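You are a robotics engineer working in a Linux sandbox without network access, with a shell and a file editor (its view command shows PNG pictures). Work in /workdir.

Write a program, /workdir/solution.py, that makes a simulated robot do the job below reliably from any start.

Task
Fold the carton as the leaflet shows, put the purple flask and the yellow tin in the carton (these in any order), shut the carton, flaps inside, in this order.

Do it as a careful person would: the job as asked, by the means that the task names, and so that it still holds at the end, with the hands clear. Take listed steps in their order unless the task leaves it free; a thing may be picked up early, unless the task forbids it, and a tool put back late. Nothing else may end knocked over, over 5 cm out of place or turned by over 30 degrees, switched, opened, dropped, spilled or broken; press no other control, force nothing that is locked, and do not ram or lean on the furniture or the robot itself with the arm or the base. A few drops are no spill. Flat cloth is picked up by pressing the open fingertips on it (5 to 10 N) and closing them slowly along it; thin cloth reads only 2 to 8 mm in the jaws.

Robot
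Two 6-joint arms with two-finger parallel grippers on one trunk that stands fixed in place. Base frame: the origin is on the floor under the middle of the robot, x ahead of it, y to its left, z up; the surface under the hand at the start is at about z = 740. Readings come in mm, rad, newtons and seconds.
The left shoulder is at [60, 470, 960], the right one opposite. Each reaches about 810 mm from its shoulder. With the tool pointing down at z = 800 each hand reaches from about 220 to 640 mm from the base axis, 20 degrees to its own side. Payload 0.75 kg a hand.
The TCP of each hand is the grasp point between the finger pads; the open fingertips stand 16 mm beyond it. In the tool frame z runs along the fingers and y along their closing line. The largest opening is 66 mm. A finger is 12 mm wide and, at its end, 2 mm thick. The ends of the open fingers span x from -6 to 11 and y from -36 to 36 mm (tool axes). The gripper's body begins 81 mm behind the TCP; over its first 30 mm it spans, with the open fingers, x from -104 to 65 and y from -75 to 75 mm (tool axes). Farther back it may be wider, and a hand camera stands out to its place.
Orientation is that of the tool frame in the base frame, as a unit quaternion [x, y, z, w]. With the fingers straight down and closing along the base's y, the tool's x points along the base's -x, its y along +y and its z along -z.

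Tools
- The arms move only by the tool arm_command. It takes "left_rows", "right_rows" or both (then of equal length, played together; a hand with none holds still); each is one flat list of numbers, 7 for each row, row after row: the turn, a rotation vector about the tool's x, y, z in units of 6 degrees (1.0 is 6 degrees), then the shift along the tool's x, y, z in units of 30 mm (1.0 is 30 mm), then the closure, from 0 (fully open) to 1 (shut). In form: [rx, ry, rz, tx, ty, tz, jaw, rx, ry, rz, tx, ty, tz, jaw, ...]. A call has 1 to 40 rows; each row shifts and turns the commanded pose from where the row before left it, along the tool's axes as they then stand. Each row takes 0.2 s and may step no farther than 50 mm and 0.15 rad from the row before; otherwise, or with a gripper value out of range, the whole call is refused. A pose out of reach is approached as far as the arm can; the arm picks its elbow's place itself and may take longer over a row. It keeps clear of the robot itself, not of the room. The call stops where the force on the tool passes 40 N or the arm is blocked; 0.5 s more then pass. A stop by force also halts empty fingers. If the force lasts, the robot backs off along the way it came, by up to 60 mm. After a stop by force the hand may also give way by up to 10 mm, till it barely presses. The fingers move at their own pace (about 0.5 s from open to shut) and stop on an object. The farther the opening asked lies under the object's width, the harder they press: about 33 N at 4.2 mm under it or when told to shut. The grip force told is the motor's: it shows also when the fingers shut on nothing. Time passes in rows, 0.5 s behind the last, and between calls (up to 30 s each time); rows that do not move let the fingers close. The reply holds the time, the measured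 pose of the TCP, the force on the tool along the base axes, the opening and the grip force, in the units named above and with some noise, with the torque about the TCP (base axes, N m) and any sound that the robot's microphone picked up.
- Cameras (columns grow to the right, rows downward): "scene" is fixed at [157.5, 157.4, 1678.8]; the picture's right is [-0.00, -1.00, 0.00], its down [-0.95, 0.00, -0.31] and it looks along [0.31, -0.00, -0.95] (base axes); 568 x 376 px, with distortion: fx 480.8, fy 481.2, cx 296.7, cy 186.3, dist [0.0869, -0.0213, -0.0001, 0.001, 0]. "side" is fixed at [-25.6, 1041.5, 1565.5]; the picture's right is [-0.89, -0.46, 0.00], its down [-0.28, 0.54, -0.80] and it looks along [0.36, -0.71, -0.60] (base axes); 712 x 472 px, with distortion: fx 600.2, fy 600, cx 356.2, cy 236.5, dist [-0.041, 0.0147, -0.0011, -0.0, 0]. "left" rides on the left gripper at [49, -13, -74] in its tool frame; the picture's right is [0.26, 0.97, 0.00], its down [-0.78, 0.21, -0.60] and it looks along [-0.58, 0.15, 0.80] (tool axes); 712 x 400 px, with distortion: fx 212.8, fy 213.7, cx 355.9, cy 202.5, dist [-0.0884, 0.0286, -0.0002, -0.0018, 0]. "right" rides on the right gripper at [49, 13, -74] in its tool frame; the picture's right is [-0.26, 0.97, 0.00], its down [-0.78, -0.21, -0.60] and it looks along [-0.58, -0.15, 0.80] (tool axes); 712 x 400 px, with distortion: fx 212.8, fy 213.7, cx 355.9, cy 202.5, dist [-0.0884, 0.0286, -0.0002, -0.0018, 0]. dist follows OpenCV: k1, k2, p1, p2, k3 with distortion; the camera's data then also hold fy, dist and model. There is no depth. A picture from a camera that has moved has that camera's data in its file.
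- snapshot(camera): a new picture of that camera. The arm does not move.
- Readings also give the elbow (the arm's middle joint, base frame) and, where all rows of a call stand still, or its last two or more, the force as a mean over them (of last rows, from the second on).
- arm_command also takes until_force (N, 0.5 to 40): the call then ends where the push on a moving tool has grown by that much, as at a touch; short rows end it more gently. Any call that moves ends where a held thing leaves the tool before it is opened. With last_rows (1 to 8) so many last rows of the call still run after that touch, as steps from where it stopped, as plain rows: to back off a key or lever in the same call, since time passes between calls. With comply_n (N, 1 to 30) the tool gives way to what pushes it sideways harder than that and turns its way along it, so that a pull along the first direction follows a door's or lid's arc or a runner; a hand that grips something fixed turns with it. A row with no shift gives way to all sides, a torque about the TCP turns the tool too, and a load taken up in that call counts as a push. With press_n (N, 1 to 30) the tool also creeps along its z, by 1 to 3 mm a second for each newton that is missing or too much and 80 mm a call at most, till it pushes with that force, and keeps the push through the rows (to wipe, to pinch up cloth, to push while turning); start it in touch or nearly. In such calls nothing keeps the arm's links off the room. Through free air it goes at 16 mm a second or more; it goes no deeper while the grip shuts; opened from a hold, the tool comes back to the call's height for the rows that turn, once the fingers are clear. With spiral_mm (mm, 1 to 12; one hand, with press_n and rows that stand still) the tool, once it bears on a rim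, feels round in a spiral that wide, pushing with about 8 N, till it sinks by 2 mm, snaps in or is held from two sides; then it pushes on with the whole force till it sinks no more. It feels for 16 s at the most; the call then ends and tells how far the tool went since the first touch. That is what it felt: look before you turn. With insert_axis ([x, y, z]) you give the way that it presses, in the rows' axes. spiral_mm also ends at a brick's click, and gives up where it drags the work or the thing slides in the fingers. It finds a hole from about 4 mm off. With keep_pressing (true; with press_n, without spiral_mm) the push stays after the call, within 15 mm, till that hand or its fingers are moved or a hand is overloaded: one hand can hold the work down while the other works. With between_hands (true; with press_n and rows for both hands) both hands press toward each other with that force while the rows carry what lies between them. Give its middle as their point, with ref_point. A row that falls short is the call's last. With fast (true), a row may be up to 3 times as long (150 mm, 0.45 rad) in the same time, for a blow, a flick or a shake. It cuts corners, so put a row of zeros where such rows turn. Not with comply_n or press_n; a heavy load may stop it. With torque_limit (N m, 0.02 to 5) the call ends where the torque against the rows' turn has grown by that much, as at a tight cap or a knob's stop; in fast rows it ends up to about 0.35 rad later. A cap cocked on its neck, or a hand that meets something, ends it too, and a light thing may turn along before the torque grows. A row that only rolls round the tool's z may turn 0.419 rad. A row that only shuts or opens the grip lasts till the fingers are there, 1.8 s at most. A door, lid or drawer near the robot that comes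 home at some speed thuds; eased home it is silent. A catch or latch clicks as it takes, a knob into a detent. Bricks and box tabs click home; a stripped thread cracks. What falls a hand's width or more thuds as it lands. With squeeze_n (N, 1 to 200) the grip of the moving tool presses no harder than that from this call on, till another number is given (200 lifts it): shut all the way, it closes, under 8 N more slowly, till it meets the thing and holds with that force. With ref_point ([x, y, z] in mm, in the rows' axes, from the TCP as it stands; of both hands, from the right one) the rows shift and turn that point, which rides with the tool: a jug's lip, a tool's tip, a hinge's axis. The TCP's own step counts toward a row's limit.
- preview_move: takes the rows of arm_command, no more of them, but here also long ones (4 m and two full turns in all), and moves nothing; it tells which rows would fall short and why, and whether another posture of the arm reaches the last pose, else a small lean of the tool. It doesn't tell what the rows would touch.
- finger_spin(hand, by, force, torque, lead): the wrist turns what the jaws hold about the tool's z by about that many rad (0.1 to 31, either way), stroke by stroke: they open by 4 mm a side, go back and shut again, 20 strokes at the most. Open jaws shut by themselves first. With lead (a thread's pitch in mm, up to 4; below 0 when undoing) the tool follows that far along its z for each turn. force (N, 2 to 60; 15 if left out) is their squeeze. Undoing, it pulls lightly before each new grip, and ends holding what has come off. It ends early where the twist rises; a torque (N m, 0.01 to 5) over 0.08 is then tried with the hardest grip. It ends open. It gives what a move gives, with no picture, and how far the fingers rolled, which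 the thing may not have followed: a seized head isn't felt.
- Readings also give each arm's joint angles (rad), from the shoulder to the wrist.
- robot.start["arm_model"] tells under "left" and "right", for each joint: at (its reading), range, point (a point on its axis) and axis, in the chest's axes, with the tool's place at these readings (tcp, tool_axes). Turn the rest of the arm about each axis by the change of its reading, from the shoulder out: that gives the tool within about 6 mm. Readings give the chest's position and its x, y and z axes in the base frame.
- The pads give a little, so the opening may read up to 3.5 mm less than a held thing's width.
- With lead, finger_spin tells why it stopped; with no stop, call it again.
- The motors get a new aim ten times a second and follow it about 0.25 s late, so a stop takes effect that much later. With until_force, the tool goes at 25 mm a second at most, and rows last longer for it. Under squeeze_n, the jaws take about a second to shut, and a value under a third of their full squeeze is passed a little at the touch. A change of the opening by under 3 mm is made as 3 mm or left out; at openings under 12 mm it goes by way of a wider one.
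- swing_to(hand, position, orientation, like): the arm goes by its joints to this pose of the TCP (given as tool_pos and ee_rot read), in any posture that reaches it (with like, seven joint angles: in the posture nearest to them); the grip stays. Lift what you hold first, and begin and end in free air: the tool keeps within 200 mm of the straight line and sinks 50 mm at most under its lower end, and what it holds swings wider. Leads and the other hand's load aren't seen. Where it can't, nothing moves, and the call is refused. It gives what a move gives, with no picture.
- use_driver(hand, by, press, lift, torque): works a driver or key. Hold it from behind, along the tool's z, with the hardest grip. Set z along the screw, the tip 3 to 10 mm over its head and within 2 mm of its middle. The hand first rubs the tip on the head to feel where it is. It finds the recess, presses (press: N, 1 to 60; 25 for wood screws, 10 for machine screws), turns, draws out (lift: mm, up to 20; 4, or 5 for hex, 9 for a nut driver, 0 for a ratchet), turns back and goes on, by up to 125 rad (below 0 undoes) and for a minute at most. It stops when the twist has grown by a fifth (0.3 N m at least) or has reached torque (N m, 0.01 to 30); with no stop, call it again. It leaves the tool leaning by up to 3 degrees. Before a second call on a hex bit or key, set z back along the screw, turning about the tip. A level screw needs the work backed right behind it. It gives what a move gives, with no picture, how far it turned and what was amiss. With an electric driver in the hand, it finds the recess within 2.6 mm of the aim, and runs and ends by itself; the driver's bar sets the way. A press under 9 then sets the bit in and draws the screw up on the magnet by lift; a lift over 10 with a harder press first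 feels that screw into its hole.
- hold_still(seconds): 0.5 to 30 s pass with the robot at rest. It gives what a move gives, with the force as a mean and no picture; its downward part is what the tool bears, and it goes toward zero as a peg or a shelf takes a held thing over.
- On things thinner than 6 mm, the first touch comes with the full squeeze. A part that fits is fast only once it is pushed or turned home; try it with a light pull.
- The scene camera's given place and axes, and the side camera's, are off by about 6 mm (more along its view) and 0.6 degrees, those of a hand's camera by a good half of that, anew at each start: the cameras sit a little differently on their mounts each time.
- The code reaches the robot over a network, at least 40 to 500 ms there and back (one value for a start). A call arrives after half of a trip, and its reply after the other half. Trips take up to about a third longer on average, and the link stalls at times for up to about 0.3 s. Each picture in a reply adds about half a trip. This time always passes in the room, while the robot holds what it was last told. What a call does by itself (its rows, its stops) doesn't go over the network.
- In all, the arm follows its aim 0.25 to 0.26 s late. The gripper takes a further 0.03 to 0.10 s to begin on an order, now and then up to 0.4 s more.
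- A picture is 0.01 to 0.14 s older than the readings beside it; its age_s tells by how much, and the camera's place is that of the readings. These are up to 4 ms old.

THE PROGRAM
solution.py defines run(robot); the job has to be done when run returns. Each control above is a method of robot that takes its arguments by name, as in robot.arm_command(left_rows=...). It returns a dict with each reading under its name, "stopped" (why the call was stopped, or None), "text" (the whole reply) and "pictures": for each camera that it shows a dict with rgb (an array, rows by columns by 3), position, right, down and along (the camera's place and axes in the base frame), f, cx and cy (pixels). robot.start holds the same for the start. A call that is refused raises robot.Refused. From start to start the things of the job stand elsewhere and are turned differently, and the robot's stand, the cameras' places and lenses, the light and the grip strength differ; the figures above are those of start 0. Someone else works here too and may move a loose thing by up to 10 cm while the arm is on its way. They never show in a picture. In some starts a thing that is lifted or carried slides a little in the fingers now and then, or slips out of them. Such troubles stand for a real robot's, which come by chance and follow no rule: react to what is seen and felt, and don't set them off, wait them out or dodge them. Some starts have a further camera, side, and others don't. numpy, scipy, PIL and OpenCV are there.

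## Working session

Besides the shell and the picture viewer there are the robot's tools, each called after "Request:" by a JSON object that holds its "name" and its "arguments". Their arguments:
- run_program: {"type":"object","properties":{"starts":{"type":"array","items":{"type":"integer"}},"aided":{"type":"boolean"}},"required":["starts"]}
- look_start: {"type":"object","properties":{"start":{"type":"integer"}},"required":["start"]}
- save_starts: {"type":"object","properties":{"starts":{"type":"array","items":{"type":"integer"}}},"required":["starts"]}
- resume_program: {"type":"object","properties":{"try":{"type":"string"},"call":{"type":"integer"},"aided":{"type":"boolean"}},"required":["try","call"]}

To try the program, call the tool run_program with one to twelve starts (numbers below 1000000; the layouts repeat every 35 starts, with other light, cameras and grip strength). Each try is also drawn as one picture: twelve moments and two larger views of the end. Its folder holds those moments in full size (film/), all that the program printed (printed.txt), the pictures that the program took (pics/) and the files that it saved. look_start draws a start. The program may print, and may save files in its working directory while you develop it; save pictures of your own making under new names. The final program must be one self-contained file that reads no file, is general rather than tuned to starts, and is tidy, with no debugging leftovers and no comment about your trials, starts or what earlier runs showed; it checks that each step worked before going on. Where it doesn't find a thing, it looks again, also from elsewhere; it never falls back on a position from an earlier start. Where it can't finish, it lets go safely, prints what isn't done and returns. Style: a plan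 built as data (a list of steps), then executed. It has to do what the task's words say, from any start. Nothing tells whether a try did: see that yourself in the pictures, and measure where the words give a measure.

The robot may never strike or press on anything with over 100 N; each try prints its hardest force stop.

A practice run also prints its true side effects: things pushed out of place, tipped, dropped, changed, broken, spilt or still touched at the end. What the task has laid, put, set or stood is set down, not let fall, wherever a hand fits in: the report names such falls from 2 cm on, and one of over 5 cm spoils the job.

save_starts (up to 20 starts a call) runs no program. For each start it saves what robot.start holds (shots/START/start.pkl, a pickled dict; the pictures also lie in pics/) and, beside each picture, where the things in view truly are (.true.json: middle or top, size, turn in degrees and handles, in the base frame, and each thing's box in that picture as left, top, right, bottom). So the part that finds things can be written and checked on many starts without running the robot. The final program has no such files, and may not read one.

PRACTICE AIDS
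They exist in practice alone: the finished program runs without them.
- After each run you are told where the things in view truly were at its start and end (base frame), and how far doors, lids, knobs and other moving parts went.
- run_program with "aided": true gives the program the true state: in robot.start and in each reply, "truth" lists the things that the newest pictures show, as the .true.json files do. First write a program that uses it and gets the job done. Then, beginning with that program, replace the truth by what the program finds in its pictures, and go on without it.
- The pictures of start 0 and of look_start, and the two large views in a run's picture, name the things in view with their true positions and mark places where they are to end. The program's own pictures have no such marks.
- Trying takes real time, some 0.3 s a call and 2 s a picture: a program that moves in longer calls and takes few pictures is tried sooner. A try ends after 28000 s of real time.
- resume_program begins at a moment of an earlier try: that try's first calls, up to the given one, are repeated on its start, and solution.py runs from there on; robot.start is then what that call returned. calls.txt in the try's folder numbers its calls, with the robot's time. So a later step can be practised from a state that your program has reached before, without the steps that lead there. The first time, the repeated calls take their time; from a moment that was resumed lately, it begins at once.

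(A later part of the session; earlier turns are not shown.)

```bash
cd /workdir; cat dev/kin.py dev/arm.py
```

```text
import math
import re
from collections import namedtuple
import numpy as np
import cv2
from scipy.spatial.transform import Rotation as Rot

def unit(v):
    v = np.asarray(v, float)
    return v / np.linalg.norm(v)

def turn(axis, angle):
    return cv2.Rodrigues(unit(axis) * angle)[0]

def rotvec(R):
    return Rot.from_matrix(R).as_rotvec()

JOINTS = [0, 1, 3, 4, 5, 6]

class Chain:
    def __init__(self, model, chest):
        self.at = np.array(model['at'])[JOINTS]
        self.range = np.array(model['range'])[JOINTS]
        self.point = np.array(model['point'])[JOINTS] + chest
        self.axis = np.array([unit(model['axis'][j]) for j in JOINTS])
        self.tcp = np.array(model['tcp']) + chest
        u, _, vt = np.linalg.svd(np.array(model['tool_axes']).T)
        self.R0 = u @ vt

    def forward(self, q, full=False):
        R, t = np.eye(3), np.zeros(3)
        points, axes = [], []
        for j in range(6):
            points.append(R @ self.point[j] + t)
            axes.append(R @ self.axis[j])
            T = cv2.Rodrigues(self.axis[j] * (q[j] - self.at[j]))[0]
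            t = t + R @ (self.point[j] - T @ self.point[j])
            R = R @ T
        p, R = R @ self.tcp + t, R @ self.R0
        if not full:
            return p, R
        points, axes = np.array(points), np.array(axes)
        return p, R, np.vstack([np.cross(axes, p - points).T, axes.T]), points

    def inverse(self, p, R, q):
        q = np.array(q, float)
        w = np.array([1, 1, 1, 200, 200, 200.])
        for _ in range(60):
            p1, R1, J, _ = self.forward(q, True)
            e = np.r_[p - p1, cv2.Rodrigues(R @ R1.T)[0].ravel()] * w
            if np.linalg.norm(e) < 0.02:
                break
            J = J * w[:, None]
            dq = np.linalg.solve(J.T @ J + 20 * np.eye(6), J.T @ e)
            q = np.clip(q + dq / max(1, np.abs(dq).max() / 0.3), *self.range.T)
        return q, np.linalg.norm(e)
HANDS = ('left', 'right')
X, Y, Z = np.eye(3)
STIFF = np.array([150, 265, 240, 55, 90, 15.])
SAG = np.array([0, 2.4, 1.5, 5, 2, 0]) / 1000
BAND = np.array([3, 8, 4, 3, 4.6, 3.8]) / 1000
BAND_LOAD = np.array([0, 1.2, 1, 0, 0, 0]) / 1000
FLEX = np.radians([0, -.025, .06, .1, .05, 0])
GIVE = np.array([1, 1, 1.5, 2, 2, 2]) / 1000
OPENING = 66.0


class Trouble(Exception):
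    """A step did not go as it should."""


def sin(deg):
    return np.sin(np.radians(deg))


def cos(deg):
    return np.cos(np.radians(deg))


def rot(axis, deg):
    return turn(axis, math.radians(deg))


def attitude(toward, tilt, camera):
    """The tool leans by tilt from straight down, its fingers toward one way, its camera on another side."""
    z = unit(toward) * sin(tilt) - Z * cos(tilt)
    x = unit(camera - z * np.dot(camera, z))
    return np.column_stack([x, np.cross(z, x), z])


def weight(chain, q):
    """The torques (N m) that the arm's own weight puts on its joints."""
    _, R, J, points = chain.forward(q, True)
    shoulder, elbow, wrist = points[[1, 2, 4]]
    places = np.array([shoulder, shoulder + .74 * (elbow - shoulder), elbow + .35 * (wrist - elbow),
                       elbow + .84 * (wrist - elbow), wrist + R[:, 2] * 47, wrist + R[:, 2] * 95 - R[:, 0] * 12])
    masses = np.array([0, .8, .79, .32, .41, .75])[:, None]
    moment = np.cumsum((masses * places)[::-1], 0)[::-1] - np.cumsum(masses[::-1], 0)[::-1] * points
    return -9.81e-3 * (J[3] * moment[:, 1] - J[4] * moment[:, 0])


class Arm:
    """Turns wishes for a point of the tool (place, force) into rows, allowing for sag, friction and give."""

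    def __init__(self, name, chain):
        self.name, self.chain = name, chain
        self.side = 1 if name == 'left' else -1
        self.offset, self.way, self.wrench, self.load = np.zeros((4, 6))
        self.tip = np.array([2.5, 0, 16])
        self.gap, self.clench = OPENING, OPENING
        self.rows = []

    def pose(self, q=None):
        q = self.q if q is None else q
        return self.chain.forward(q + self.offset + FLEX * weight(self.chain, q))

    def where(self):
        p, R = self.pose()
        return p + R @ (self.tip * [1, self.opening / max(self.gap, 1), 1])

    def wish(self):
        p, R = self.pose(self.aim)
        return p + R @ self.tip

    def solve(self, p, R, q):
        q, miss = self.chain.inverse(p, R, q + self.offset)
        q = q - self.offset
        return q - FLEX * weight(self.chain, q), miss

    def posture(self, p, R):
        way = p - 200 * R[:, 2] - self.chain.point[1]
        waist = -self.side * math.atan2(way[1], way[0])
        found = [self.solve(p, R, np.array([waist, .5, 1.5, a, .9, b])) for a in (-.8, .8) for b in (-1.5, 1.5)]
        found = [q for q, miss in found if miss < 1 and q[4] > 0]
        if not found:
            raise Trouble(f'the {self.name} hand cannot reach {p.round()}')
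        return min(found, key=lambda q: abs(q[3]) + .3 * abs(q[5]))

    def jaw(self):
        return np.clip(1 - min(self.gap, self.clench) / OPENING, 0, 1)

    def row(self, q, gap, wrench):
        _, R, J, _ = self.chain.forward(q, True)
        g = weight(self.chain, q)
        load = J.T @ np.r_[wrench[:3] / 1000, wrench[3:] + np.cross(R @ self.tip, wrench[:3]) / 1000]
        self.way = np.clip(self.way + (q - self.aim + GIVE * (load - self.load)) / .0007, -1, 1)
        self.aim, self.gap, self.wrench, self.load = q, gap, wrench, load
        p1, R1 = self.chain.forward(q - SAG * g + (BAND + BAND_LOAD * np.abs(g)) * self.way + self.load / STIFF)
        p0, R0, _ = self.rows[-1] if self.rows else self.sent
        spin = rotvec(R0.T @ R1)
        n = int(max(np.linalg.norm(spin) / .145, np.linalg.norm(p1 - p0) / 48)) + 1
        for s in np.arange(1, n + 1) / n:
            self.rows.append((p0 + (p1 - p0) * s, R0 @ Rot.from_rotvec(spin * s).as_matrix(), self.jaw()))

    def to(self, P=None, R=None, tip=None, gap=None, force=None, twist=0.0, step=20, rows=1):
        """Queues a straight move of the tool's point tip to P, the force on the work changing evenly."""
        p0, R0 = self.pose(self.aim)
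        tip0, gap0, wrench0 = self.tip, self.gap, self.wrench
        gap = gap0 if gap is None else gap
        if tip is None:
            tip = tip0 * [1, (gap + 1e-6) / (gap0 + 1e-6), 1]
        else:
            tip0 = np.array(tip, float) * [1, (gap0 + 1e-6) / (gap + 1e-6), 1]
        P0 = p0 + R0 @ tip0
        P, R = P0 if P is None else P, R0 if R is None else R
        wrench = wrench0 if force is None else np.r_[force, 0, 0, twist]
        spin = rotvec(R0.T @ R)
        n = math.ceil(max(rows, np.linalg.norm(P - P0) / step, np.linalg.norm(spin) / .08,
                          np.linalg.norm(wrench - wrench0) / 4) - 1e-6)
        for s in np.arange(1, n + 1) / n:
            Rk = R0 @ Rot.from_rotvec(spin * s).as_matrix()
            self.tip = tip0 + (tip - tip0) * s
            q, miss = self.solve(P0 + (P - P0) * s - Rk @ self.tip, Rk, self.aim)
            if miss > 1:
                raise Trouble(f'the {self.name} hand cannot reach {P.round()}')
            self.row(q, gap0 + (gap - gap0) * s, wrench0 + (wrench - wrench0) * s)

    def swing(self, P, R, tip, gap):
        """Queues a move through free air along which the joints turn evenly."""
        self.tip = np.array(tip, float)
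        q0, q1 = self.aim, self.posture(P - R @ self.tip, R)
        n = math.ceil(max(1, np.abs((q1 - q0) / [.06, .06, .08, .12, .12, .12]).max()))
        for s in np.arange(1, n + 1) / n:
            self.row(q0 + (q1 - q0) * s, gap, np.zeros(6))

    def wait(self, rows):
        self.rows += [(*(self.rows[-1] if self.rows else self.sent)[:2], self.jaw())] * rows

    def encode(self, rows):
        flat = []
        for p, R, jaw in rows:
            p0, R0, _ = self.sent
            flat += [*np.degrees(rotvec(R0.T @ R)) / 6, *R0.T @ (p - p0) / 30, jaw]
            self.sent = p, R, jaw
        return [float(v) for v in flat]

    def felt(self):
        """The force that the tool's point puts on the work, from how far the joints have given way."""
        _, R, J, _ = self.chain.forward(self.q, True)
        J = (J[:3] + np.cross(J[3:].T, R @ self.tip).T) / 1000
        doubt = np.array([.3, .7, .5, .15, .2, .1])
        return np.linalg.lstsq(J.T / doubt[:, None], (STIFF * (self.aim - self.q) + self.load) / doubt, rcond=None)[0]


class Rig:
    """Both arms and the link to the robot."""

    def __init__(self, robot, start):
        self.robot = robot
        chest = np.array(start['chest position'])
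        self.arms = {h: Arm(h, Chain(start['arm_model'][h], chest)) for h in HANDS}
        self.read(start)

    def read(self, reply):
        for h, arm in self.arms.items():
            arm.q = np.array(reply[h + '_joint angles'])[JOINTS]
            arm.opening = reply[h + '_opening']

    def anchor(self, arm, rise=0.0):
        """Makes the robot's commanded pose a known one, close to where the hand is."""
        p, R = arm.chain.forward(arm.q)
        arm.aim, _ = arm.chain.inverse(p + rise * Z, R, arm.q)
        arm.sent, arm.rows = (*arm.chain.forward(arm.aim), 0), []
        arm.way, arm.wrench, arm.load = np.zeros((3, 6))
        self.read(self.robot.swing_to(hand=arm.name, position=arm.sent[0].tolist(),
                                      orientation=Rot.from_matrix(arm.sent[1]).as_quat().tolist(),
                                      like=np.insert(arm.aim, 2, 0).tolist()))

    def align(self):
        n = max(len(arm.rows) for arm in self.arms.values())
        for arm in self.arms.values():
            arm.wait(n - len(arm.rows))
        return n

    def play(self, **options):
        """Sends the queued rows. Card that gives way in the jaws stops a call; the rest is then sent again."""
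        moving = [arm for arm in self.arms.values() if arm.rows]
        n, first = self.align(), 0
        rows = {arm: arm.rows for arm in moving}
        for arm in self.arms.values():
            arm.rows = []
        for _ in range(n // 40 + 8):
            if first >= n:
                return
            reply = self.robot.arm_command(
                **{arm.name + '_rows': arm.encode(rows[arm][first:first + 40]) for arm in rows}, **options)
            self.read(reply)
            if 'left the tool' in (reply['stopped'] or ''):
                first += max(int(re.search(r'row (\d+)', reply['text'])[1]) - 2, 0)
                for arm in rows:
                    arm.sent = (np.array(reply[arm.name + '_tool_pos']), Rot.from_quat(reply[arm.name + '_ee_rot']).as_matrix(), 0)
            elif reply['stopped'] or 'out of reach' in reply['text']:
                break
            else:
                first += 40
        raise Trouble(f"a move was cut short: {reply['stopped'] or 'out of reach'}")

    def pause(self, seconds):
        self.read(self.robot.hold_still(seconds=seconds))
```

```bash
cd /workdir; cat dev/steps.py dev/model.py
```

```text
FINGERTIP = 16.0
HALF = THICK / 2


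class Crease(namedtuple('Crease', 'point out width stiff curl')):
    """A point of a crease and the panel beyond it; stiff is the push at its edge per 100 degrees, curl a strip between."""

    def axes(self, angle):
        return self.out * cos(angle) + Z * sin(angle), Z * cos(angle) - self.out * sin(angle)

    def outside(self, angle, reach):
        """The point of the panel's outer face that far from the crease."""
        along, across = self.axes(angle)
        return self.point + Z * HALF + self.curl * self.axes(angle / 2)[0] + along * reach - across * HALF


class Frame:
    """A place and heading on the table."""

    def __init__(self, x, y, yaw):
        self.x, self.y, self.yaw = x, y, yaw
        self.origin, self.R = np.array([x, y, TABLE]), rot(Z, yaw + 1e-9)

    def __call__(self, *P):
        return self.origin + self.R @ np.array(P[0] if len(P) == 1 else P, float)

    def local(self, P):
        return (P - self.origin) @ self.R


def fingertip(R, way, gap=OPENING):
    """The inner edge of the end of that finger which lies toward way, in the tool's frame."""
    return np.array([2.5, np.sign(R[:, 1] @ way) * gap / 2, FINGERTIP])


class Job:
    def __init__(self, rig):
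        self.rig = rig
        self.left, self.right = rig.arms['left'], rig.arms['right']
        self.holder = None

    def other(self, arm):
        return self.right if arm is self.left else self.left

    def rise(self, arm, height=110):
        P = arm.wish()
        arm.to(force=[0, 0, 0])
        arm.to(np.r_[P[:2], max(P[2], TABLE + height)], step=15)

    def park(self, *arms):
        """Takes hands up and to their own side of the carton."""
        for arm in arms:
            self.rise(arm)
        for arm in arms:
            P = np.array([self.frame.x - 20, self.frame.y + arm.side * 210, TABLE + 150])
            arm.swing(P, attitude(-arm.side * Y, 10, arm.side * Y - X), [2.5, 0, FINGERTIP], OPENING)
            if arm is self.holder:
                self.holder = None

    def hold(self, arm, spot, press=20, tilt=38, gap=OPENING):
        """Presses both fingertips on the carton, coming from the arm's own side."""
        f = self.frame
        R = f.R @ attitude(-arm.side * Y, tilt, arm.side * Y)
        arm.swing(f(*spot, 110), R, [8, 0, FINGERTIP], gap)
        arm.to(f(*spot, 15))
        arm.to(f(*spot, THICK), step=4)
        arm.to(force=-press * Z)
        self.holder, self.press = arm, press

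    def slide(self, arm, spot, target):
        """Slides the carton to target under the fingertips that hold it."""
        f = self.frame
        R = f.R.T @ arm.pose(arm.aim)[1]
        arm.to(force=-12 * Z)
        way = target(*spot, 0) - f(*spot, 0)
        arm.to(force=-12 * Z + 4 * way / max(np.linalg.norm(way), 5), twist=.35 * np.clip((target.yaw - f.yaw) / 3, -1, 1))
        arm.to(target(*spot, THICK), target.R @ R, step=6, rows=abs(target.yaw - f.yaw) / 2)
        arm.wait(2)
        arm.to(force=-self.press * Z)

    def approach_edge(self, arm, c, camera):
        R = self.frame.R @ attitude(c.out, -5, camera)
        P = self.frame(c.outside(0, c.width + 5))
        arm.swing(P + 90 * Z, R, fingertip(R, self.frame.R @ c.out), OPENING)
        arm.to(P + 25 * Z)

    def prise(self, arm, c, camera, peak=30, extra=0.0):
        """Lifts a flat panel a little: one finger pins the card, the other squeezes the edge and the hand rolls."""
        f, out = self.frame, self.frame.R @ c.out
        edge = f(c.outside(0, c.width))

        def hand(roll, gap, way):
            R = f.R @ attitude(c.out, roll + extra, camera)
            return R, fingertip(R, way, gap), gap
        arm.to(edge + 5 * out + 8 * Z, *hand(-5, OPENING, out))
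        arm.to(edge + 5 * out, step=4)
        arm.to(force=-4 * Z)
        arm.to(edge, force=-4 * Z - 4 * out, step=2)
        arm.to(force=-18 * Z - 4 * out)
        for k in range(1, 7):
            arm.to(edge, *hand(-5 + .8 * k, OPENING - 3.2 * k, out))
            arm.wait(2)
            self.rig.play(squeeze_n=11)
            if DEBUG: show(self, f'k{k} {arm.opening:.1f}/{arm.gap:.1f}', arm)
            if arm.opening > arm.gap + 1.2:
                break
        gripped = arm.opening > arm.gap + 1.2
        show(self, f'scan k{k} {arm.opening:.1f}/{arm.gap:.1f}', arm)
        if gripped:
            pin = c.outside(0, c.width - arm.opening) + Z * THICK
            arm.clench, extra = arm.opening - 10, extra - 5 + .8 * k + 2.2
            for angle in range(0, peak + 1, 6):
                v = c.outside(angle, c.width) - pin
                roll = math.degrees(math.atan2(v[2], v @ c.out)) + .4 * (angle == 0)
                arm.to(f(pin), *hand(roll, np.linalg.norm(v), -out), force=-20 * Z - 8 * out, rows=2)
            arm.wait(10)
            self.rig.play()
            gripped = arm.opening > arm.clench + 1.5
            show(self, f'prised {arm.opening:.1f}/{arm.gap:.1f}', arm)
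        arm.clench = OPENING
        arm.to(gap=OPENING, force=-6 * Z, rows=3)
        arm.to(edge + 5 * out + (4 + c.width * sin(peak)) * Z, force=[0, 0, 0], tip=hand(0, OPENING, out)[1])
        arm.to(edge + 6 * out + 8 * Z, *hand(-5, OPENING, out))
        self.rig.play(squeeze_n=200)
        return gripped

    def sweep(self, arm, c, hand, first, last):
        """Carries a raised panel from one angle to another with a fingertip that comes from under its edge."""
        f, rising = self.frame, last > first
        most = c.width / 2 - 6
        for angle in np.linspace(first, last, int(abs(last - first) / 7) + 2):
            along, across = c.axes(angle)
            depth = np.interp(angle, [45, 80], [min(c.outside(first, c.width)[2], most), most])
            P = c.outside(angle, c.width) - depth * (Z + c.out * .17 if angle < 80 else along)
            force = c.stiff * angle / 100 * across - np.interp(angle, [10, 40, 75], [5, 4, 0]) * along
            arm.to(f(P), *hand(angle), force=f.R @ force * rising, step=6)

    def overbend(self, arm, c, hand, first, peak):
        """Bends a raised panel so far past its place, and so long, that it springs back to that place."""
        f = self.frame
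        self.holder.to(force=-self.press * Z + 3 * f.R @ c.out)
        arm.to(f(c.outside(0, c.width + 6) + 8 * Z), *hand(first))
        arm.to(f(c.outside(0, c.width + 4) + Z), step=3)
        self.sweep(arm, c, hand, first, peak)
        self.rig.play()
        show(self, 'peak', arm, self.holder)
        self.rig.pause(5)
        show(self, 'held', arm)
        self.sweep(arm, c, hand, peak, .55 * peak)
        arm.to(arm.wish() + f.R @ c.out * 6)
        self.rise(arm, 70)
        self.holder.to(force=-self.press * Z)
        self.rig.play()
        show(self, 'done', arm)

    def open_hand(self, c, camera):
        def hand(angle):
            R = self.frame.R @ rot(np.cross(camera, Z), np.interp(angle, [15, 70], [0, 15])) @ attitude(-c.out, 6, camera)
            return R, fingertip(R, self.frame.R @ c.out), OPENING
        return hand

    def shut_hand(self, c, camera):
        def hand(angle):
            R = self.frame.R @ attitude(-c.out, np.interp(angle, [30, 100], [30, 40]), camera)
            return R, fingertip(R, -self.frame.R @ c.out, 6), 3
        return hand

    def lift(self, arm, c, camera, peak=30, extra=0):
        self.approach_edge(arm, c, camera)
        self.rig.play()
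        self.look(arm)
        for _ in range(3):
            gripped = self.prise(arm, c, camera, peak, extra)
            self.look(arm)
            show(self, f'released {gripped}', arm)
            if gripped: break
        if not gripped and type(self.rig.robot.robot).__name__ != 'Mock': raise Trouble('no grip')

    def fold_side(self, s, arm, station):
        holder = self.other(arm)
        spot = (-20 * s, 25 * holder.side)
        self.hold(holder, spot)
        if station:
            self.slide(holder, spot, station)
        self.rig.play()
        self.look(holder)
        show(self, 'slid', holder)
        c, camera = Crease(np.array([81.5 * s, 25 * arm.side, 0]), s * X, 38, 4.5, 0), holder.side * Y
        self.lift(arm, c, camera)
        self.overbend(arm, c, self.open_hand(c, camera), 10, 143)

    def curl_front(self):
        arm, c = self.right, Crease(np.array([0, -112, 0]), -Y, 35, 2.8, 7)
        self.lift(arm, c, -X, 48)
        hand = self.shut_hand(c, -X)
        arm.to(self.frame(c.outside(0, c.width + 12) + 45 * Z))
        arm.swing(self.frame(c.outside(0, c.width + 12) + 40 * Z), *hand(0))
        self.hold(self.left, (0, -78), tilt=42, gap=30)
        self.rig.play()
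        self.look(arm)
        show(self, 'holding', self.left)
        self.overbend(arm, c, hand, 15, 135)

    def close_front(self):
        arm, f = self.right, self.frame
        wall = Crease(np.array([0, -74, 0]), -Y, 38, 4.5, 0)

        def hand(tilt, gap):
            R = f.R @ attitude(Y, tilt, -X)
            return R, fingertip(R, -f.R[:, 1], gap), gap
        arm.to(f(0, -165, 70))
        arm.swing(f(0, -165, 45), *hand(40, OPENING))
        arm.to(f(0, -130, 10))
        arm.to(f(0, -120, 1), step=4)
        arm.to(f(0, -107, 1), force=f.R @ [0, 2, 0], step=4)
        self.rig.play()
        show(self, 'under', arm)
        for angle in range(20, 93, 8):
            depth = np.interp(angle, [20, 46], [12, 0])
            P = wall.outside(angle, np.interp(angle, [20, 46], [38, 26])) + depth * np.array([0, sin(44), -cos(44)])
            arm.to(f(P), *hand(np.interp(angle, [40, 92], [40, 58]), OPENING), force=f.R @ wall.axes(angle)[1] * angle / 15, step=5)
        arm.to(f(0, -75.4, 28), *hand(58, 44), rows=3)
        self.rig.play(squeeze_n=14)
        show(self, 'up', arm, self.left)
        for low, tilt, gap, push, down in ((28, 44, 37, 5, 2), (28, 26, 31, 3, 7), (27, 10, 29, 3, 9), (22, 0, 29, 3, 9), (14, -3, 29, 4, 7), (6, -3, 29, 4, 3)):
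            arm.to(f(0, -75.4 - max(-tilt, 0) * .5, low), *hand(tilt, gap), force=f.R @ [0, push, -down], rows=4)
            self.rig.play(squeeze_n=200)
            show(self, f'roll t{tilt:.0f} op{arm.opening:.1f}/{gap:.1f}', arm)
        for gap in (20, 14, 10):
            arm.to(f(0, -76.5, 6), *hand(-3, gap), force=f.R @ [0, 3, -1], rows=3)
            arm.wait(2)
            self.rig.play()
            show(self, f'shut op{arm.opening:.1f}/{gap}', arm)
        arm.clench = 0
        arm.wait(6)
        self.rig.play()
        show(self, f'hard op{arm.opening:.1f}', arm)
        self.rig.robot.snapshot(camera='right'); keep(self)
        arm.clench = OPENING
        for gap in (14, 20, 50):
            arm.to(gap=gap, force=[0, 0, 0], rows=3)
            self.rig.play()
            show(self, f'open op{arm.opening:.1f}', arm)
        arm.to(f(0, -95, 14))
        arm.to(f(0, -100, 70))
        self.rig.play()
        show(self, 'done', arm)

    def fold_ear(self, s, t, peak=153):
        arm = self.left if t > 0 else self.right
        R = self.frame.R @ rot(Y, 6 * (s < 0)) @ attitude(-t * Y, 18, -t * Y)

        def move(angle, wide=0):
            pivot = np.array([s * np.interp(angle, [90, 130], [86, 82]), t * 71, 22])
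            along, across = t * Y * cos(angle) - s * X * sin(angle), -t * Y * sin(angle) - s * X * cos(angle)
            P = pivot + along * (34 - .105 * angle) - across * 7.4 + s * X * (2.5 + wide)
            gap = np.interp(angle, [112, 140], [94, 82.4]) - s * P[0] if angle > 90 else 20 + angle / 9
            return self.frame(P), R, fingertip(R, -s * self.frame.R[:, 0], gap), gap
        P, *hand = move(0, 12)
        arm.swing(P + 70 * Z, *hand)
        arm.to(P, step=12)
        self.rig.play()
        self.look(arm)
        for angle in np.linspace(0, peak, 16):
            arm.to(*move(angle))
        self.rig.play()
        show(self, 'ear peak %.1f' % arm.opening, arm)
        self.rig.pause(5)
        for angle in (140, 125, 112, 112, 95, 85):
            arm.to(*move(angle))
        self.rise(arm, 80)
        self.rig.play()
        show(self, 'done', arm)

    def fold_wing(self, s, peak, extra=0):
        arm, c = self.left, Crease(np.array([77 * s, 195, 0]), s * X, 29.5, 4.5, 0)
        self.lift(arm, c, -Y, 30, extra)
        self.overbend(arm, c, self.open_hand(c, -Y), 10, peak)

    def fold_flap(self, peak):
        arm, c = self.left, Crease(np.array([0, 250, 0]), Y, 30, 5, 0)
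        self.lift(arm, c, -X)
        hand = self.shut_hand(c, -X)
        arm.to(self.frame(c.outside(0, c.width + 12) + 45 * Z))
        arm.swing(self.frame(c.outside(0, c.width + 12) + 40 * Z), *hand(0))
        self.overbend(arm, c, hand, 10, peak)
THICK = 2.8
TABLE = 740.0

def mirrored(half):
    return half + [(-x, y) for x, y in reversed(half)]

def blank():
    """name: (parent, a point of the crease, the way the panel extends from it, outline)"""
    panels = {
        'base': (None, (0, 0), (0, 1), mirrored([(81.5, -74), (81.5, 74)])),
        'front': ('base', (0, -74), (0, -1), mirrored([(81.5, -112), (81.5, -74)])),
        'top': ('front', (0, -112), (0, -1), mirrored([(79, -119), (79, -112)])),
        'inner': ('top', (0, -119), (0, -1), mirrored([(28, -154), (29, -157.5), (61, -157.5), (62, -154), (76, -154), (78.5, -119)])),
        'back': ('base', (0, 74), (0, 1), mirrored([(81.5, 74), (81.5, 112)])),
        'lid': ('back', (0, 112), (0, 1), mirrored([(77, 112), (77, 250)])),
        'flap': ('lid', (0, 250), (0, 1), mirrored([(73, 250), (61, 280)])),
    }
    for s, tag in ((1, '+'), (-1, '-')):
        def side(points):
            return [(s * x, y) for x, y in points][::s]
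        panels['side' + tag] = ('base', (s * 81.5, 0), (s, 0), side([(81.5, -71), (119.5, -71), (119.5, 71), (81.5, 71)]))
        panels['fear' + tag] = ('side' + tag, (0, -71), (0, -1), side([(84.5, -118.5), (107.5, -118.5), (118, -99), (118, -71), (84.5, -71)]))
        panels['bear' + tag] = ('side' + tag, (0, 71), (0, 1), side([(84.5, 71), (118, 71), (118, 98), (107.5, 117), (84.5, 117)]))
        panels['wing' + tag] = ('lid', (s * 77, 0), (s, 0), side([(77, 119), (85, 122.5), (92, 129), (99, 139), (106.5, 153), (106.5, 231), (77, 244)]))
    return panels

PANELS = blank()

def panel_frames(angles):
    """Each panel's (R, t), which takes points of the flat blank to the carton's frame."""
    frames = {}
    for name, (parent, point, way, _) in PANELS.items():
        if parent is None:
            frames[name] = (np.eye(3), np.zeros(3))
            continue
        R, t = frames[parent]
        T = turn([way[1], -way[0], 0], math.radians(angles.get(name, 0.0)))
        pivot = np.array([*point, THICK / 2])
        frames[name] = (R @ T, t + R @ (pivot - T @ pivot))
    return frames
```

```bash
cd /workdir; cat dev/devkit.py dev/t1.py dev/mock.py dev/s_lid.py dev/cam.py dev/sheet.py dev/hist.py
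```

```text
import pickle, glob
SHORT = {'right side': 'side+', 'left side': 'side-', 'right front ear': 'fear+', 'left front ear': 'fear-', 'right back ear': 'bear+', 'left back ear': 'bear-', 'front wall': 'front', 'wall top': 'top', 'inner wall': 'inner', 'back wall': 'back', 'lid': 'lid', 'right lid wing': 'wing+', 'left lid wing': 'wing-', 'lid flap': 'flap'}
DEBUG = False
class Spy:
    """counts calls, keeps the truth and a log"""
    def __init__(s, robot):
        s.robot, s.n, s.log, s.truth, s.Refused, s.start, s.rig, s.peak = robot, 0, [], {}, robot.Refused, robot.start, None, 0
        s.note(robot.start)
    def note(s, r):
        for t in r.get('truth') or []: s.truth[SHORT.get(t['name'][7:], t['name'])] = dict(t, n=s.n)
    def __getattr__(s, name):
        def call(**kw):
            r = getattr(s.robot, name)(**kw); s.n += 1; s.note(r)
            s.log.append(dict(n=s.n, call=name, kw=kw, r=r, q={h: a.q for h, a in s.rig.arms.items()} if s.rig else None, gap={h: a.opening for h, a in s.rig.arms.items()} if s.rig else None))
            if 'left_wrist_force' in r: s.grip = {h: r[h + '_grasp_force'] for h in HANDS}; s.clock = r['clock']; s.peak = max(s.peak, *[np.linalg.norm(r[h + '_wrist_force']) for h in HANDS])
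            for l in r.get('text', '').split('\n') if name != 'snapshot' else []:
                if l and not l.startswith(('left_', 'right_', 'chest', 'clock')) and 'joints allow' not in l: print('   !', s.n, l[:160])
            return r
        return call
    def state(s):
        t = s.truth['carton']
        return "C%.0f,%.0f,%.0f y%.0f t%.0f " % (*t['centre'], t['yaw'], t['tilt']) + ' '.join(f"{k}={s.truth[k]['now']:.0f}{'' if s.truth[k]['n'] == s.n else '?'}" for k in SHORT.values() if k in s.truth and abs(s.truth[k]['now']) > 1.5 and (abs(s.truth[k]['now'] - s.truth.get('_' + k, 0)) > 1.5))
    def mark(s):
        for k in SHORT.values():
            if k in s.truth and abs(s.truth[k]['now'] - s.truth.get('_' + k, 0)) > 1.5: s.truth['_' + k] = s.truth[k]['now']
def fmt(v): return '(' + ' '.join('%.1f' % x for x in v) + ')'
def show(job, tag, *arms):
    s = job.rig.robot; t = s.truth['carton']; o, C = np.r_[t['centre'][:2], 740], rot(Z, t['yaw'])
    print(s.n, tag, *[f"{a.name[0]}{fmt(C.T @ (a.where() - o))} e{fmt(C.T @ (a.where() - a.wish()))} F{fmt(C.T @ a.felt())}" for a in arms], s.state(), 'g%.0f' % s.grip[arms[0].name] if arms else '', 'pk%.0f' % s.peak); s.mark(); s.peak = 0
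def keep(job):
    s = job.rig.robot
    pickle.dump(dict(n=s.n, truth=s.truth, arms={h: {k: v for k, v in a.__dict__.items() if k != 'chain'} for h, a in job.rig.arms.items()}, job=job.dump()), open(f'state{s.n}.pkl', 'wb'))
def restore(job, run, n):
    st = pickle.load(open(glob.glob(f'/workdir/runs/{run:03d}_*')[0] + f'/state{n}.pkl', 'rb')); s = job.rig.robot
    s.n, s.truth = st['n'], st['truth']
    for h, a in job.rig.arms.items(): a.__dict__.update(st['arms'][h]); a.sent = st['arms'][h].get('sent') or (*a.command, 0)
    job.undump(st['job'])
    if type(s.robot).__name__ == 'Mock': s.robot.load(job.rig)
def look(self, arm=None):
    s = self.rig.robot
    if s.truth['carton']['n'] != s.n: s.snapshot(camera='scene')
    t = s.truth['carton']; self.frame = Frame(*t['centre'][:2], t['yaw'])
Job.look = look
Job.dump = lambda self: dict(holder=self.holder and self.holder.name, press=getattr(self, 'press', 20))
def undump(self, d): self.holder = self.rig.arms.get(d['holder']); self.press = d['press']
Job.undump = undump
def run(robot):
    s = Spy(robot); rig = s.rig = Rig(s, pickle.load(open('/workdir/shots/4/start.pkl', 'rb'))); job = Job(rig)
    if type(robot).__name__ == 'Mock':
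        robot.rig = rig; slide = job.slide
        def slid(arm, spot, T): slide(arm, spot, T); [t.update(centre=[T.x, T.y, 741], yaw=T.yaw) for t in robot.truth if t['name'] == 'carton']
        job.slide = slid
    try:
        if RESUME: restore(job, *RESUME)
        else:
            rig.read(robot.start); RES = pickle.load(open('/workdir/tmp/res.pkl', 'rb'))
            for h, a in rig.arms.items(): a.offset = RES[4, h][0][:6]; rig.anchor(a)
            job.look(); job.park(job.left, job.right); rig.play()
        s.snapshot(camera='scene'); job.look()
        script(job, rig, s, job.left, job.right)
    finally:
        pickle.dump(s.log, open('log.pkl', 'wb'))
"""contact-free stand-in for the robot: catches crashes and reach problems before a real try"""
import sys,pickle,glob,json,os,runpy,numpy as np
from scipy.spatial.transform import Rotation as Rot
exec(open('/workdir/dev/kin.py').read())
class Mock:
    rig=None
    class Refused(Exception): pass
    def __init__(s,st):
        s.start=pickle.load(open(f'/workdir/shots/{st}/start.pkl','rb'))
        s.truth=json.load(open(f'/workdir/shots/{st}/pics/000_scene.true.json'))
        if isinstance(s.truth,dict): s.truth=s.truth['things']
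        s.start['truth']=s.truth; s.start.setdefault('text','')
        s.ch={h:Chain(s.start['arm_model'][h],np.array([0,0,960.])) for h in('left','right')}
        s.q={h:np.array(s.start[h+'_joint angles'])[JOINTS] for h in s.ch}; s.cmd={h:s.ch[h].forward(s.q[h]) for h in s.ch}; s.t=0; s.jaw={h:0 for h in s.ch}
    def load(s,b):
        for h,a in b.arms.items(): s.q[h]=a.q.copy(); s.cmd[h]=a.sent[:2]
    def reply(s):
        r={k:v for k,v in s.start.items() if k not in('pictures','arm_model')}; r.update(text='',stopped=None,clock=s.t,pictures={})
        for h in s.ch:
            p,R=s.ch[h].forward(s.q[h]); r[h+'_joint angles']=np.insert(getattr(s.rig.arms[h],'aim',s.q[h]) if s.rig else s.q[h],2,0).tolist(); r[h+'_tool_pos']=p.tolist(); r[h+'_ee_rot']=Rot.from_matrix(R).as_quat().tolist(); r[h+'_opening']=s.rig.arms[h].gap if s.rig else 66
        return r
    def swing_to(s,hand,position,orientation,like=None):
        s.cmd[hand]=(np.array(position),Rot.from_quat(orientation).as_matrix()); s.q[hand],e=s.ch[hand].inverse(*s.cmd[hand],np.array(like)[JOINTS] if like else s.q[hand]); s.t+=3; return s.reply()
    def arm_command(s,left_rows=None,right_rows=None,**kw):
        for h,rows in(('left',left_rows),('right',right_rows)):
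            if rows is None: continue
            rows=np.reshape(rows,(-1,7)); assert len(rows)<=40; n=len(rows)
            for r in rows:
                p,R=s.cmd[h]; assert np.linalg.norm(r[:3])*np.radians(6)<=.15 and np.linalg.norm(r[3:6])*30<=50 and 0<=r[6]<=1,(h,r)
                s.cmd[h]=(p+R@r[3:6]*30,R@Rot.from_rotvec(np.radians(6)*r[:3]).as_matrix()); q,e=s.ch[h].inverse(*s.cmd[h],s.q[h]); s.jaw[h]=r[6]
                if e>1: print('MOCK: out of reach',h,q.round(2))
                if np.abs(q-s.q[h]).max()>.3: print('MOCK: joint jump',h,(q-s.q[h]).round(2),q.round(2))
                s.q[h]=q
        s.t+=.2*n+.8; return s.reply()
    def hold_still(s,seconds): s.t+=seconds; return s.reply()
    def snapshot(s,camera): return dict(pictures={camera:s.start['pictures'].get(camera)},truth=s.truth)
if __name__=='__main__':
    os.makedirs('/workdir/tmp/mock',exist_ok=True); os.chdir('/workdir/tmp/mock')
    m=Mock(int(sys.argv[1])); runpy.run_path('/workdir/solution.py')['run'](m); print('mock time',m.t)
RESUME = (39, 118)
def script(job, rig, s, L, R):
    f = job.frame
    def hand(tilt, gap=OPENING, way=1):
        Rm = f.R @ attitude(-Y, tilt, -X)
        return Rm, fingertip(Rm, way * f.R[:, 1], gap), gap
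    def ang(tag, *arms):
        rig.play(); show(job, tag, *(arms or [L])); print('    ', *[f"{k}={s.truth[k]['now']:.0f}" for k in ('back', 'lid', 'flap', 'wing+', 'wing-', 'bear+', 'bear-') if s.truth[k]['n'] == s.n])
    back = Crease(np.array([0, 74, 0]), Y, 38, 4.5, 0)
    def lidpoint(b, a, r, d):
        along, across = back.axes(a)
        return back.point + Z * HALF + 38 * back.axes(b)[0] + r * along + d * across
    def flappoint(b, a, flap, r, d):
        along, across = back.axes(a + flap)
        return lidpoint(b, a, 138, 0) + r * along + d * across
    for sg in (1, -1):
        c = Crease(np.array([77 * sg, 195, 0]), sg * X, 29.5, 4.5, 0); h = job.open_hand(c, -Y)
        L.to(L.wish() + f.R @ [0, 60, 0]); L.to(f(c.outside(0, c.width + 6) + 50 * Z + 60 * Y), *h(10)); L.to(f(c.outside(0, c.width + 6) + 50 * Z)); L.wait(2); job.overbend(L, c, h, 60, 145)
    keep(job)
    if min(s.truth['wing+']['now'], s.truth['wing-']['now']) < 85 and type(s.robot).__name__ != 'Mock': return
    job.fold_flap(88)
    job.rise(R, 80); job.hold(R, (0, 0), gap=50); rig.play(); job.look(); f = job.frame; keep(job)
    tcp = np.array([2.5, 0, 0]); fl = 52
    L.swing(f(flappoint(0, 0, fl, 70, 0)), hand(90 - fl)[0], tcp, 26); L.to(f(flappoint(0, 0, fl, 25, 0)), step=10); L.to(gap=0); L.wait(4); ang('pinch')
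    for a in range(4, 61, 4):
        L.to(f(flappoint(.8 * a, a, fl, 25, 0)), hand(90 - fl - a)[0], force=f.R @ back.axes(a)[0] * np.interp(a, [0, 20], [2, 5]), step=10)
    ang('pull'); rig.pause(3)
    for a in range(56, 27, -4):
        L.to(f(flappoint(.95 * a, a, fl, 25, 0)), hand(90 - fl - a)[0], force=[0, 0, 0], step=10)
    L.wait(2); rig.play(); L.to(gap=36); L.wait(3); rig.play(); L.to(L.wish() - 50 * L.pose()[1][:, 2]); ang('let go'); keep(job)
    job.rise(R, 70); Rr = f.R @ attitude(Y, 42, -Y); tip = np.array([2.5, 0, 16])
    P = np.array([-81.5, -22, 20]); zr = f.R.T @ Rr[:, 2]
    R.to(f(P - 55 * zr), Rr, tip, 24); R.to(f(P), step=8); R.wait(2); rig.play(); R.to(gap=0); R.wait(4); R.to(force=-6 * Z)
    L.to(f(0, 295, 150)); L.swing(f(0, 300, 80), *hand(46, 0)); L.to(f(0, 285, 20)); ang('ready')
    def push(a):
        b = min(.85 * a, 90)
        L.to(f(lidpoint(b, a, 138 - 18 * cos(max(67 - a, 0)), -HALF - 2 - 18 * sin(max(67 - a, 0)))), step=14)
    for a in range(14, 147, 6):
        push(a)
    ang('a 146'); rig.pause(4)
    if s.truth['lid']['now'] < 49 and type(s.robot).__name__ != 'Mock': return
    R.to(force=[0, 0, 0]); R.wait(1); rig.play(); R.to(gap=24); R.wait(3); rig.play(); R.to(f(P - 70 * zr), step=12); R.to(f(-60, -160, 70)); ang('holder off')
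    for a in (152, 158, 162):
        L.to(f(lidpoint(90, a, 110, -HALF - 2)), force=-Z * 2, step=5)
    Rr = f.R @ attitude(Y, 45, -X)
    R.swing(f(0, -140, 95), Rr, tip, 0); ang('a 162'); job.look(); f = job.frame; keep(job)
    for fl in (28, 40, 52, 64, 76, 88, 98):
        R.to(f(flappoint(90, 162, fl, 19, -3.4)), step=12 if fl == 28 else 4)
    ang('tuck', R)
    for a in (165, 168, 171):
        L.to(f(lidpoint(90, a, 110, -HALF - 2)), force=-Z * 3, step=3)
        R.to(f(flappoint(90, a, 98, np.interp(a, [162, 171], [19, 12]), -3.4)), step=3); rig.align()
    ang('a 171', L, R)
    R.to(f(0, -90, 60), step=8); R.to(f(0, -130, 70)); ang('R off')
    for a in (174, 177, 180):
        L.to(f(lidpoint(90, a, 110, -HALF - 2)), force=-Z * np.interp(a, [171, 180], [3, 9]), step=3)
    ang('shut'); rig.pause(5); ang('held'); keep(job)
    job.rise(L, 100); ang('off'); rig.pause(10); ang('later'); keep(job)
class Camera:
    """A pinhole camera with radial distortion; R's rows are right, down, along."""
    def __init__(self, pic):
        self.rgb = np.asarray(pic['rgb'])
        self.p = np.array(pic['position'], float)
        u, _, vt = np.linalg.svd(np.array([pic['right'], pic['down'], pic['along']], float))
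        self.R = u @ vt
        self.K = np.array([[pic['f'], 0, pic['cx']], [0, pic.get('fy', pic['f']), pic['cy']], [0, 0, 1.]])
        self.dist = np.array(pic.get('dist', np.zeros(5)), float)

    def project(self, P):
        c = (np.asarray(P, float) - self.p) @ self.R.T
        z = np.maximum(c[..., 2], 1e-3)
        x, y = np.clip(c[..., 0] / z, -4, 4), np.clip(c[..., 1] / z, -4, 4)
        k1, k2, p1, p2, k3 = self.dist
        r2 = x * x + y * y
        s = np.minimum(r2, 4.5)
        g = 1 + s * (k1 + s * (k2 + s * k3))
        u = x * g + 2 * p1 * x * y + p2 * (r2 + 2 * x * x)
        v = y * g + p1 * (r2 + 2 * y * y) + 2 * p2 * x * y
        return np.stack([u * self.K[0, 0] + self.K[0, 2], v * self.K[1, 1] + self.K[1, 2]], -1)

    def rays(self, uv):
        n = cv2.undistortPointsIter(np.asarray(uv, float).reshape(-1, 1, 2), self.K, self.dist, None, None,
                                    (cv2.TERM_CRITERIA_COUNT, 30, 0)).reshape(-1, 2)
        return np.c_[n, np.ones(len(n))] @ self.R

    def on_level(self, uv, z):
        d = self.rays(uv)
        return self.p + d * ((z - self.p[2]) / d[:, 2:])
import sys,cv2,numpy as np,glob,os
def sheet(files,out,cols=2,w=712,h=None):
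    ims=[]
    for f in files:
        im=cv2.imread(f) if isinstance(f,str) else f
        s=w/im.shape[1]; im=cv2.resize(im,None,fx=s,fy=s,interpolation=cv2.INTER_AREA if s<1 else cv2.INTER_CUBIC)
        if isinstance(f,str): cv2.putText(im,os.path.basename(f)[:-4],(5,20),0,0.6,(0,0,255),2)
        ims.append(im)
    rows=[]
    for i in range(0,len(ims),cols):
        r=ims[i:i+cols]; H=max(x.shape[0] for x in r)
        row=np.zeros((H,w*cols,3),np.uint8)
        for k,x in enumerate(r): row[:x.shape[0],k*w:k*w+x.shape[1]]=x[:,:w]
        rows.append(row)
    cv2.imwrite(out,np.vstack(rows))
if __name__=='__main__':
    run=glob.glob(f'/workdir/runs/{int(sys.argv[1]):03d}_*')[0]
    pat=sys.argv[2] if len(sys.argv)>2 else '*'
    cols=int(sys.argv[3]) if len(sys.argv)>3 else 2
    w=int(sys.argv[4]) if len(sys.argv)>4 else 712
    lo=int(sys.argv[5]) if len(sys.argv)>5 else 1
    hi=int(sys.argv[6]) if len(sys.argv)>6 else 9999
    fs=[f for f in sorted(glob.glob(f'{run}/pics/*_{pat}.png')) if lo<=int(os.path.basename(f).split('_')[0])<=hi]
    print([os.path.basename(f) for f in fs])
    sheet(fs,'/workdir/tmp/s.png',cols,w)
import pickle,sys,glob
exec(open('/workdir/dev/devkit.py').read().split('class Spy')[0])
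L=pickle.load(open(glob.glob(f'/workdir/runs/{int(sys.argv[1]):03d}_*')[0]+'/log.pkl','rb'))
for e in L:
    t={SHORT.get(x['name'][7:],x['name']):x for x in e['r'].get('truth') or []}
    print(e['n'],e['call'][:4],e['r'].get('clock',''),*[f"{k}={t[k]['now']:.1f}" for k in sys.argv[2:] if k in t])
```

Request:
{"name": "resume_program", "arguments": {"try": "052_start4", "call": 155, "aided": true}}

```text
start 4: the program crashed; ended at 576 s after 5 calls; force stops 1, the hardest at 40 N; side effects: kit box lid is still touched; kit box flap is still touched; picture: runs/053_start4/film.png
truly, at the start (base frame, mm): carton middle [344.0, -38.0, 741.0], turned 6.0 degrees; purple flask middle [524.0, 21.0, 753.0], turned 123.0 degrees; carton inside top [344.0, -36.0, 743.0], turned 6.0 degrees; yellow tin middle [525.0, -186.0, 753.0], turned -146.0 degrees; carton lid middle [324.0, 142.0, 741.0], turned to 0.0 degrees (shut 90.0, open 0.0); carton back wall middle [334.0, 55.0, 741.0], turned to -0.0 degrees (shut 90.0, open 0.0); carton right lid wing middle [414.0, 155.0, 741.0], turned to 0.0 degrees (shut 90.0, open 0.0); carton left lid wing middle [233.0, 135.0, 741.0], turned to 0.0 degrees (shut 90.0, open 0.0); carton right back ear middle [434.0, 65.0, 741.0], turned to 0.0 degrees (shut 90.0, open 0.0); carton lid flap middle [314.0, 225.0, 741.0], turned to 0.0 degrees (shut 90.0, open 0.0); carton inner wall middle [360.0, -175.0, 741.0], turned to 0.0 degrees (shut 90.0, open 0.0); carton left back ear middle [234.0, 43.0, 741.0], turned to 0.0 degrees (shut 90.0, open 0.0); carton wall top middle [357.0, -153.0, 741.0], turned to 0.0 degrees (shut 90.0, open 0.0); carton front wall middle [355.0, -130.0, 741.0], turned to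 -0.0 degrees (shut 90.0, open 0.0); carton left front ear middle [255.0, -143.0, 741.0], turned to 0.0 degrees (shut 90.0, open 0.0); battery cell middle [350.0, -372.0, 752.0], turned -90.0 degrees
truly, at the end (base frame, mm): carton middle [380.0, -62.0, 741.0], turned 5.0 degrees; purple flask middle [524.0, 21.0, 753.0], turned 123.0 degrees; yellow tin middle [525.0, -186.0, 753.0], turned -146.0 degrees; carton wall top middle [386.0, -132.0, 780.0], turned to 84.8 degrees (shut 90.0, open 0.0); carton front wall middle [386.0, -136.0, 761.0], turned to 89.2 degrees (shut 90.0, open 0.0); carton inner wall middle [386.0, -129.0, 761.0], turned to 94.0 degrees (shut 90.0, open 0.0); carton lid middle [379.0, -48.0, 814.0], turned to 59.3 degrees (shut 90.0, open 0.0); carton lid flap middle [385.0, -121.0, 844.0], turned to 49.9 degrees (shut 90.0, open 0.0); carton back wall middle [374.0, 12.0, 761.0], turned to 90.6 degrees (shut 90.0, open 0.0); carton right front ear middle [444.0, -128.0, 761.0], turned to 89.5 degrees (shut 90.0, open 0.0); carton right back ear middle [435.0, 14.0, 761.0], turned to 90.0 degrees (shut 90.0, open 0.0); carton left back ear middle [315.0, 4.0, 760.0], turned to 90.0 degrees (shut 90.0, open 0.0); carton right lid wing middle [455.0, -51.0, 803.0], turned to 97.3 degrees (shut 90.0, open 0.0); carton left lid wing middle [303.0, -63.0, 803.0], turned to 88.4 degrees (shut 90.0, open 0.0); carton right side middle [462.0, -55.0, 761.0], turned to 88.5 degrees (shut 90.0, open 0.0); carton left side middle [299.0, -68.0, 761.0], turned to 90.1 degrees (shut 90.0, open 0.0)
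truly, parts that move: carton lid turns from 90 (shut) to 0 (open) degrees: 0 at the start, -0.2 to 69.2 on the way, 59.3 at the end; carton back wall turns from 90 (shut) to 0 (open) degrees: -0 at the start, -0.2 to 90.7 on the way, 90.6 at the end; carton right lid wing turns from 90 (shut) to 0 (open) degrees: 0 at the start, 0 to 166.1 on the way, 97.3 at the end; carton left lid wing turns from 90 (shut) to 0 (open) degrees: 0 at the start, 0 to 149.5 on the way, 88.4 at the end; carton right back ear turns from 90 (shut) to 0 (open) degrees: 0 at the start, 0 to 90.1 on the way, 90 at the end; carton lid flap turns from 90 (shut) to 0 (open) degrees: 0 at the start, 0 to 88.4 on the way, 49.9 at the end; carton inner wall turns from 90 (shut) to 0 (open) degrees: 0 at the start, 0 to 94.2 on the way, 94 at the end; carton left back ear turns from 90 (shut) to 0 (open) degrees: 0 at the start, 0 to 90.1 on the way, 90 at the end
157 clamp l(-0.5 16.2 76.2) e(5.7 -3.0 15.3) F(1.6 -6.6 -10.8) C375,-59,741 y5 t0 lid=57 g0 pk21
     back=91 lid=57 flap=47 wing+=97 wing-=88 bear+=90 bear-=90
158 half l(-1.1 16.7 75.6) e(5.0 -3.4 14.7) F(1.8 -6.2 -10.5) r(0.6 -77.8 46.3) e(0.5 1.2 -0.8) F(-2.4 -3.0 3.4) C375,-60,741 y5 t0  g0 pk17
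     back=91 lid=57 flap=47 wing+=97 wing-=88 bear+=90 bear-=90
159 tuck l(-0.6 16.6 75.7) e(5.5 -3.6 14.8) F(1.8 -6.5 -10.8) r(2.4 -69.5 40.4) e(2.3 -9.0 -6.6) F(-0.1 9.2 1.9) C375,-60,741 y5 t0 flap=63 g0 pk24
     back=90 lid=57 flap=63 wing+=97 wing-=88 bear+=90 bear-=90
   ! 160 stops so far: 1, the hardest at 40 N
   ! 160 stopped in row 9 (left hand): the force on the tool passed its limit at 40 N (the readings are from after the stop); the commanded pose is now the measured one
Traceback (most recent call last):
  File "solution.py", line 645, in run
    script(job, rig, s, job.left, job.right)
    ~~~~~~^^^^^^^^^^^^^^^^^^^^^^^^^^^^^^^^^^
  File "solution.py", line 679, in script
    ang('a 172', L, R)
    ~~~^^^^^^^^^^^^^^^
  File "solution.py", line 655, in ang
    rig.play(); show(job, tag, *(arms or [L])); print('    ', *[f"{k}={s.truth[k]['now']:.0f}" for k in ('back', 'lid', 'flap', 'wing+', 'wing-', 'bear+', 'bear-') if s.truth[k]['n'] == s.n])
    ~~~~~~~~^^
  File "solution.py", line 296, in play
    raise Trouble(f"a move was cut short: {reply['stopped'] or 'out of reach'}")
<run_path>.Trouble: a move was cut short: stopped in row 9 (left hand): the force on the tool passed its limit at 40 N (the readings are from after the stop); the commanded pose is now the measured one
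```

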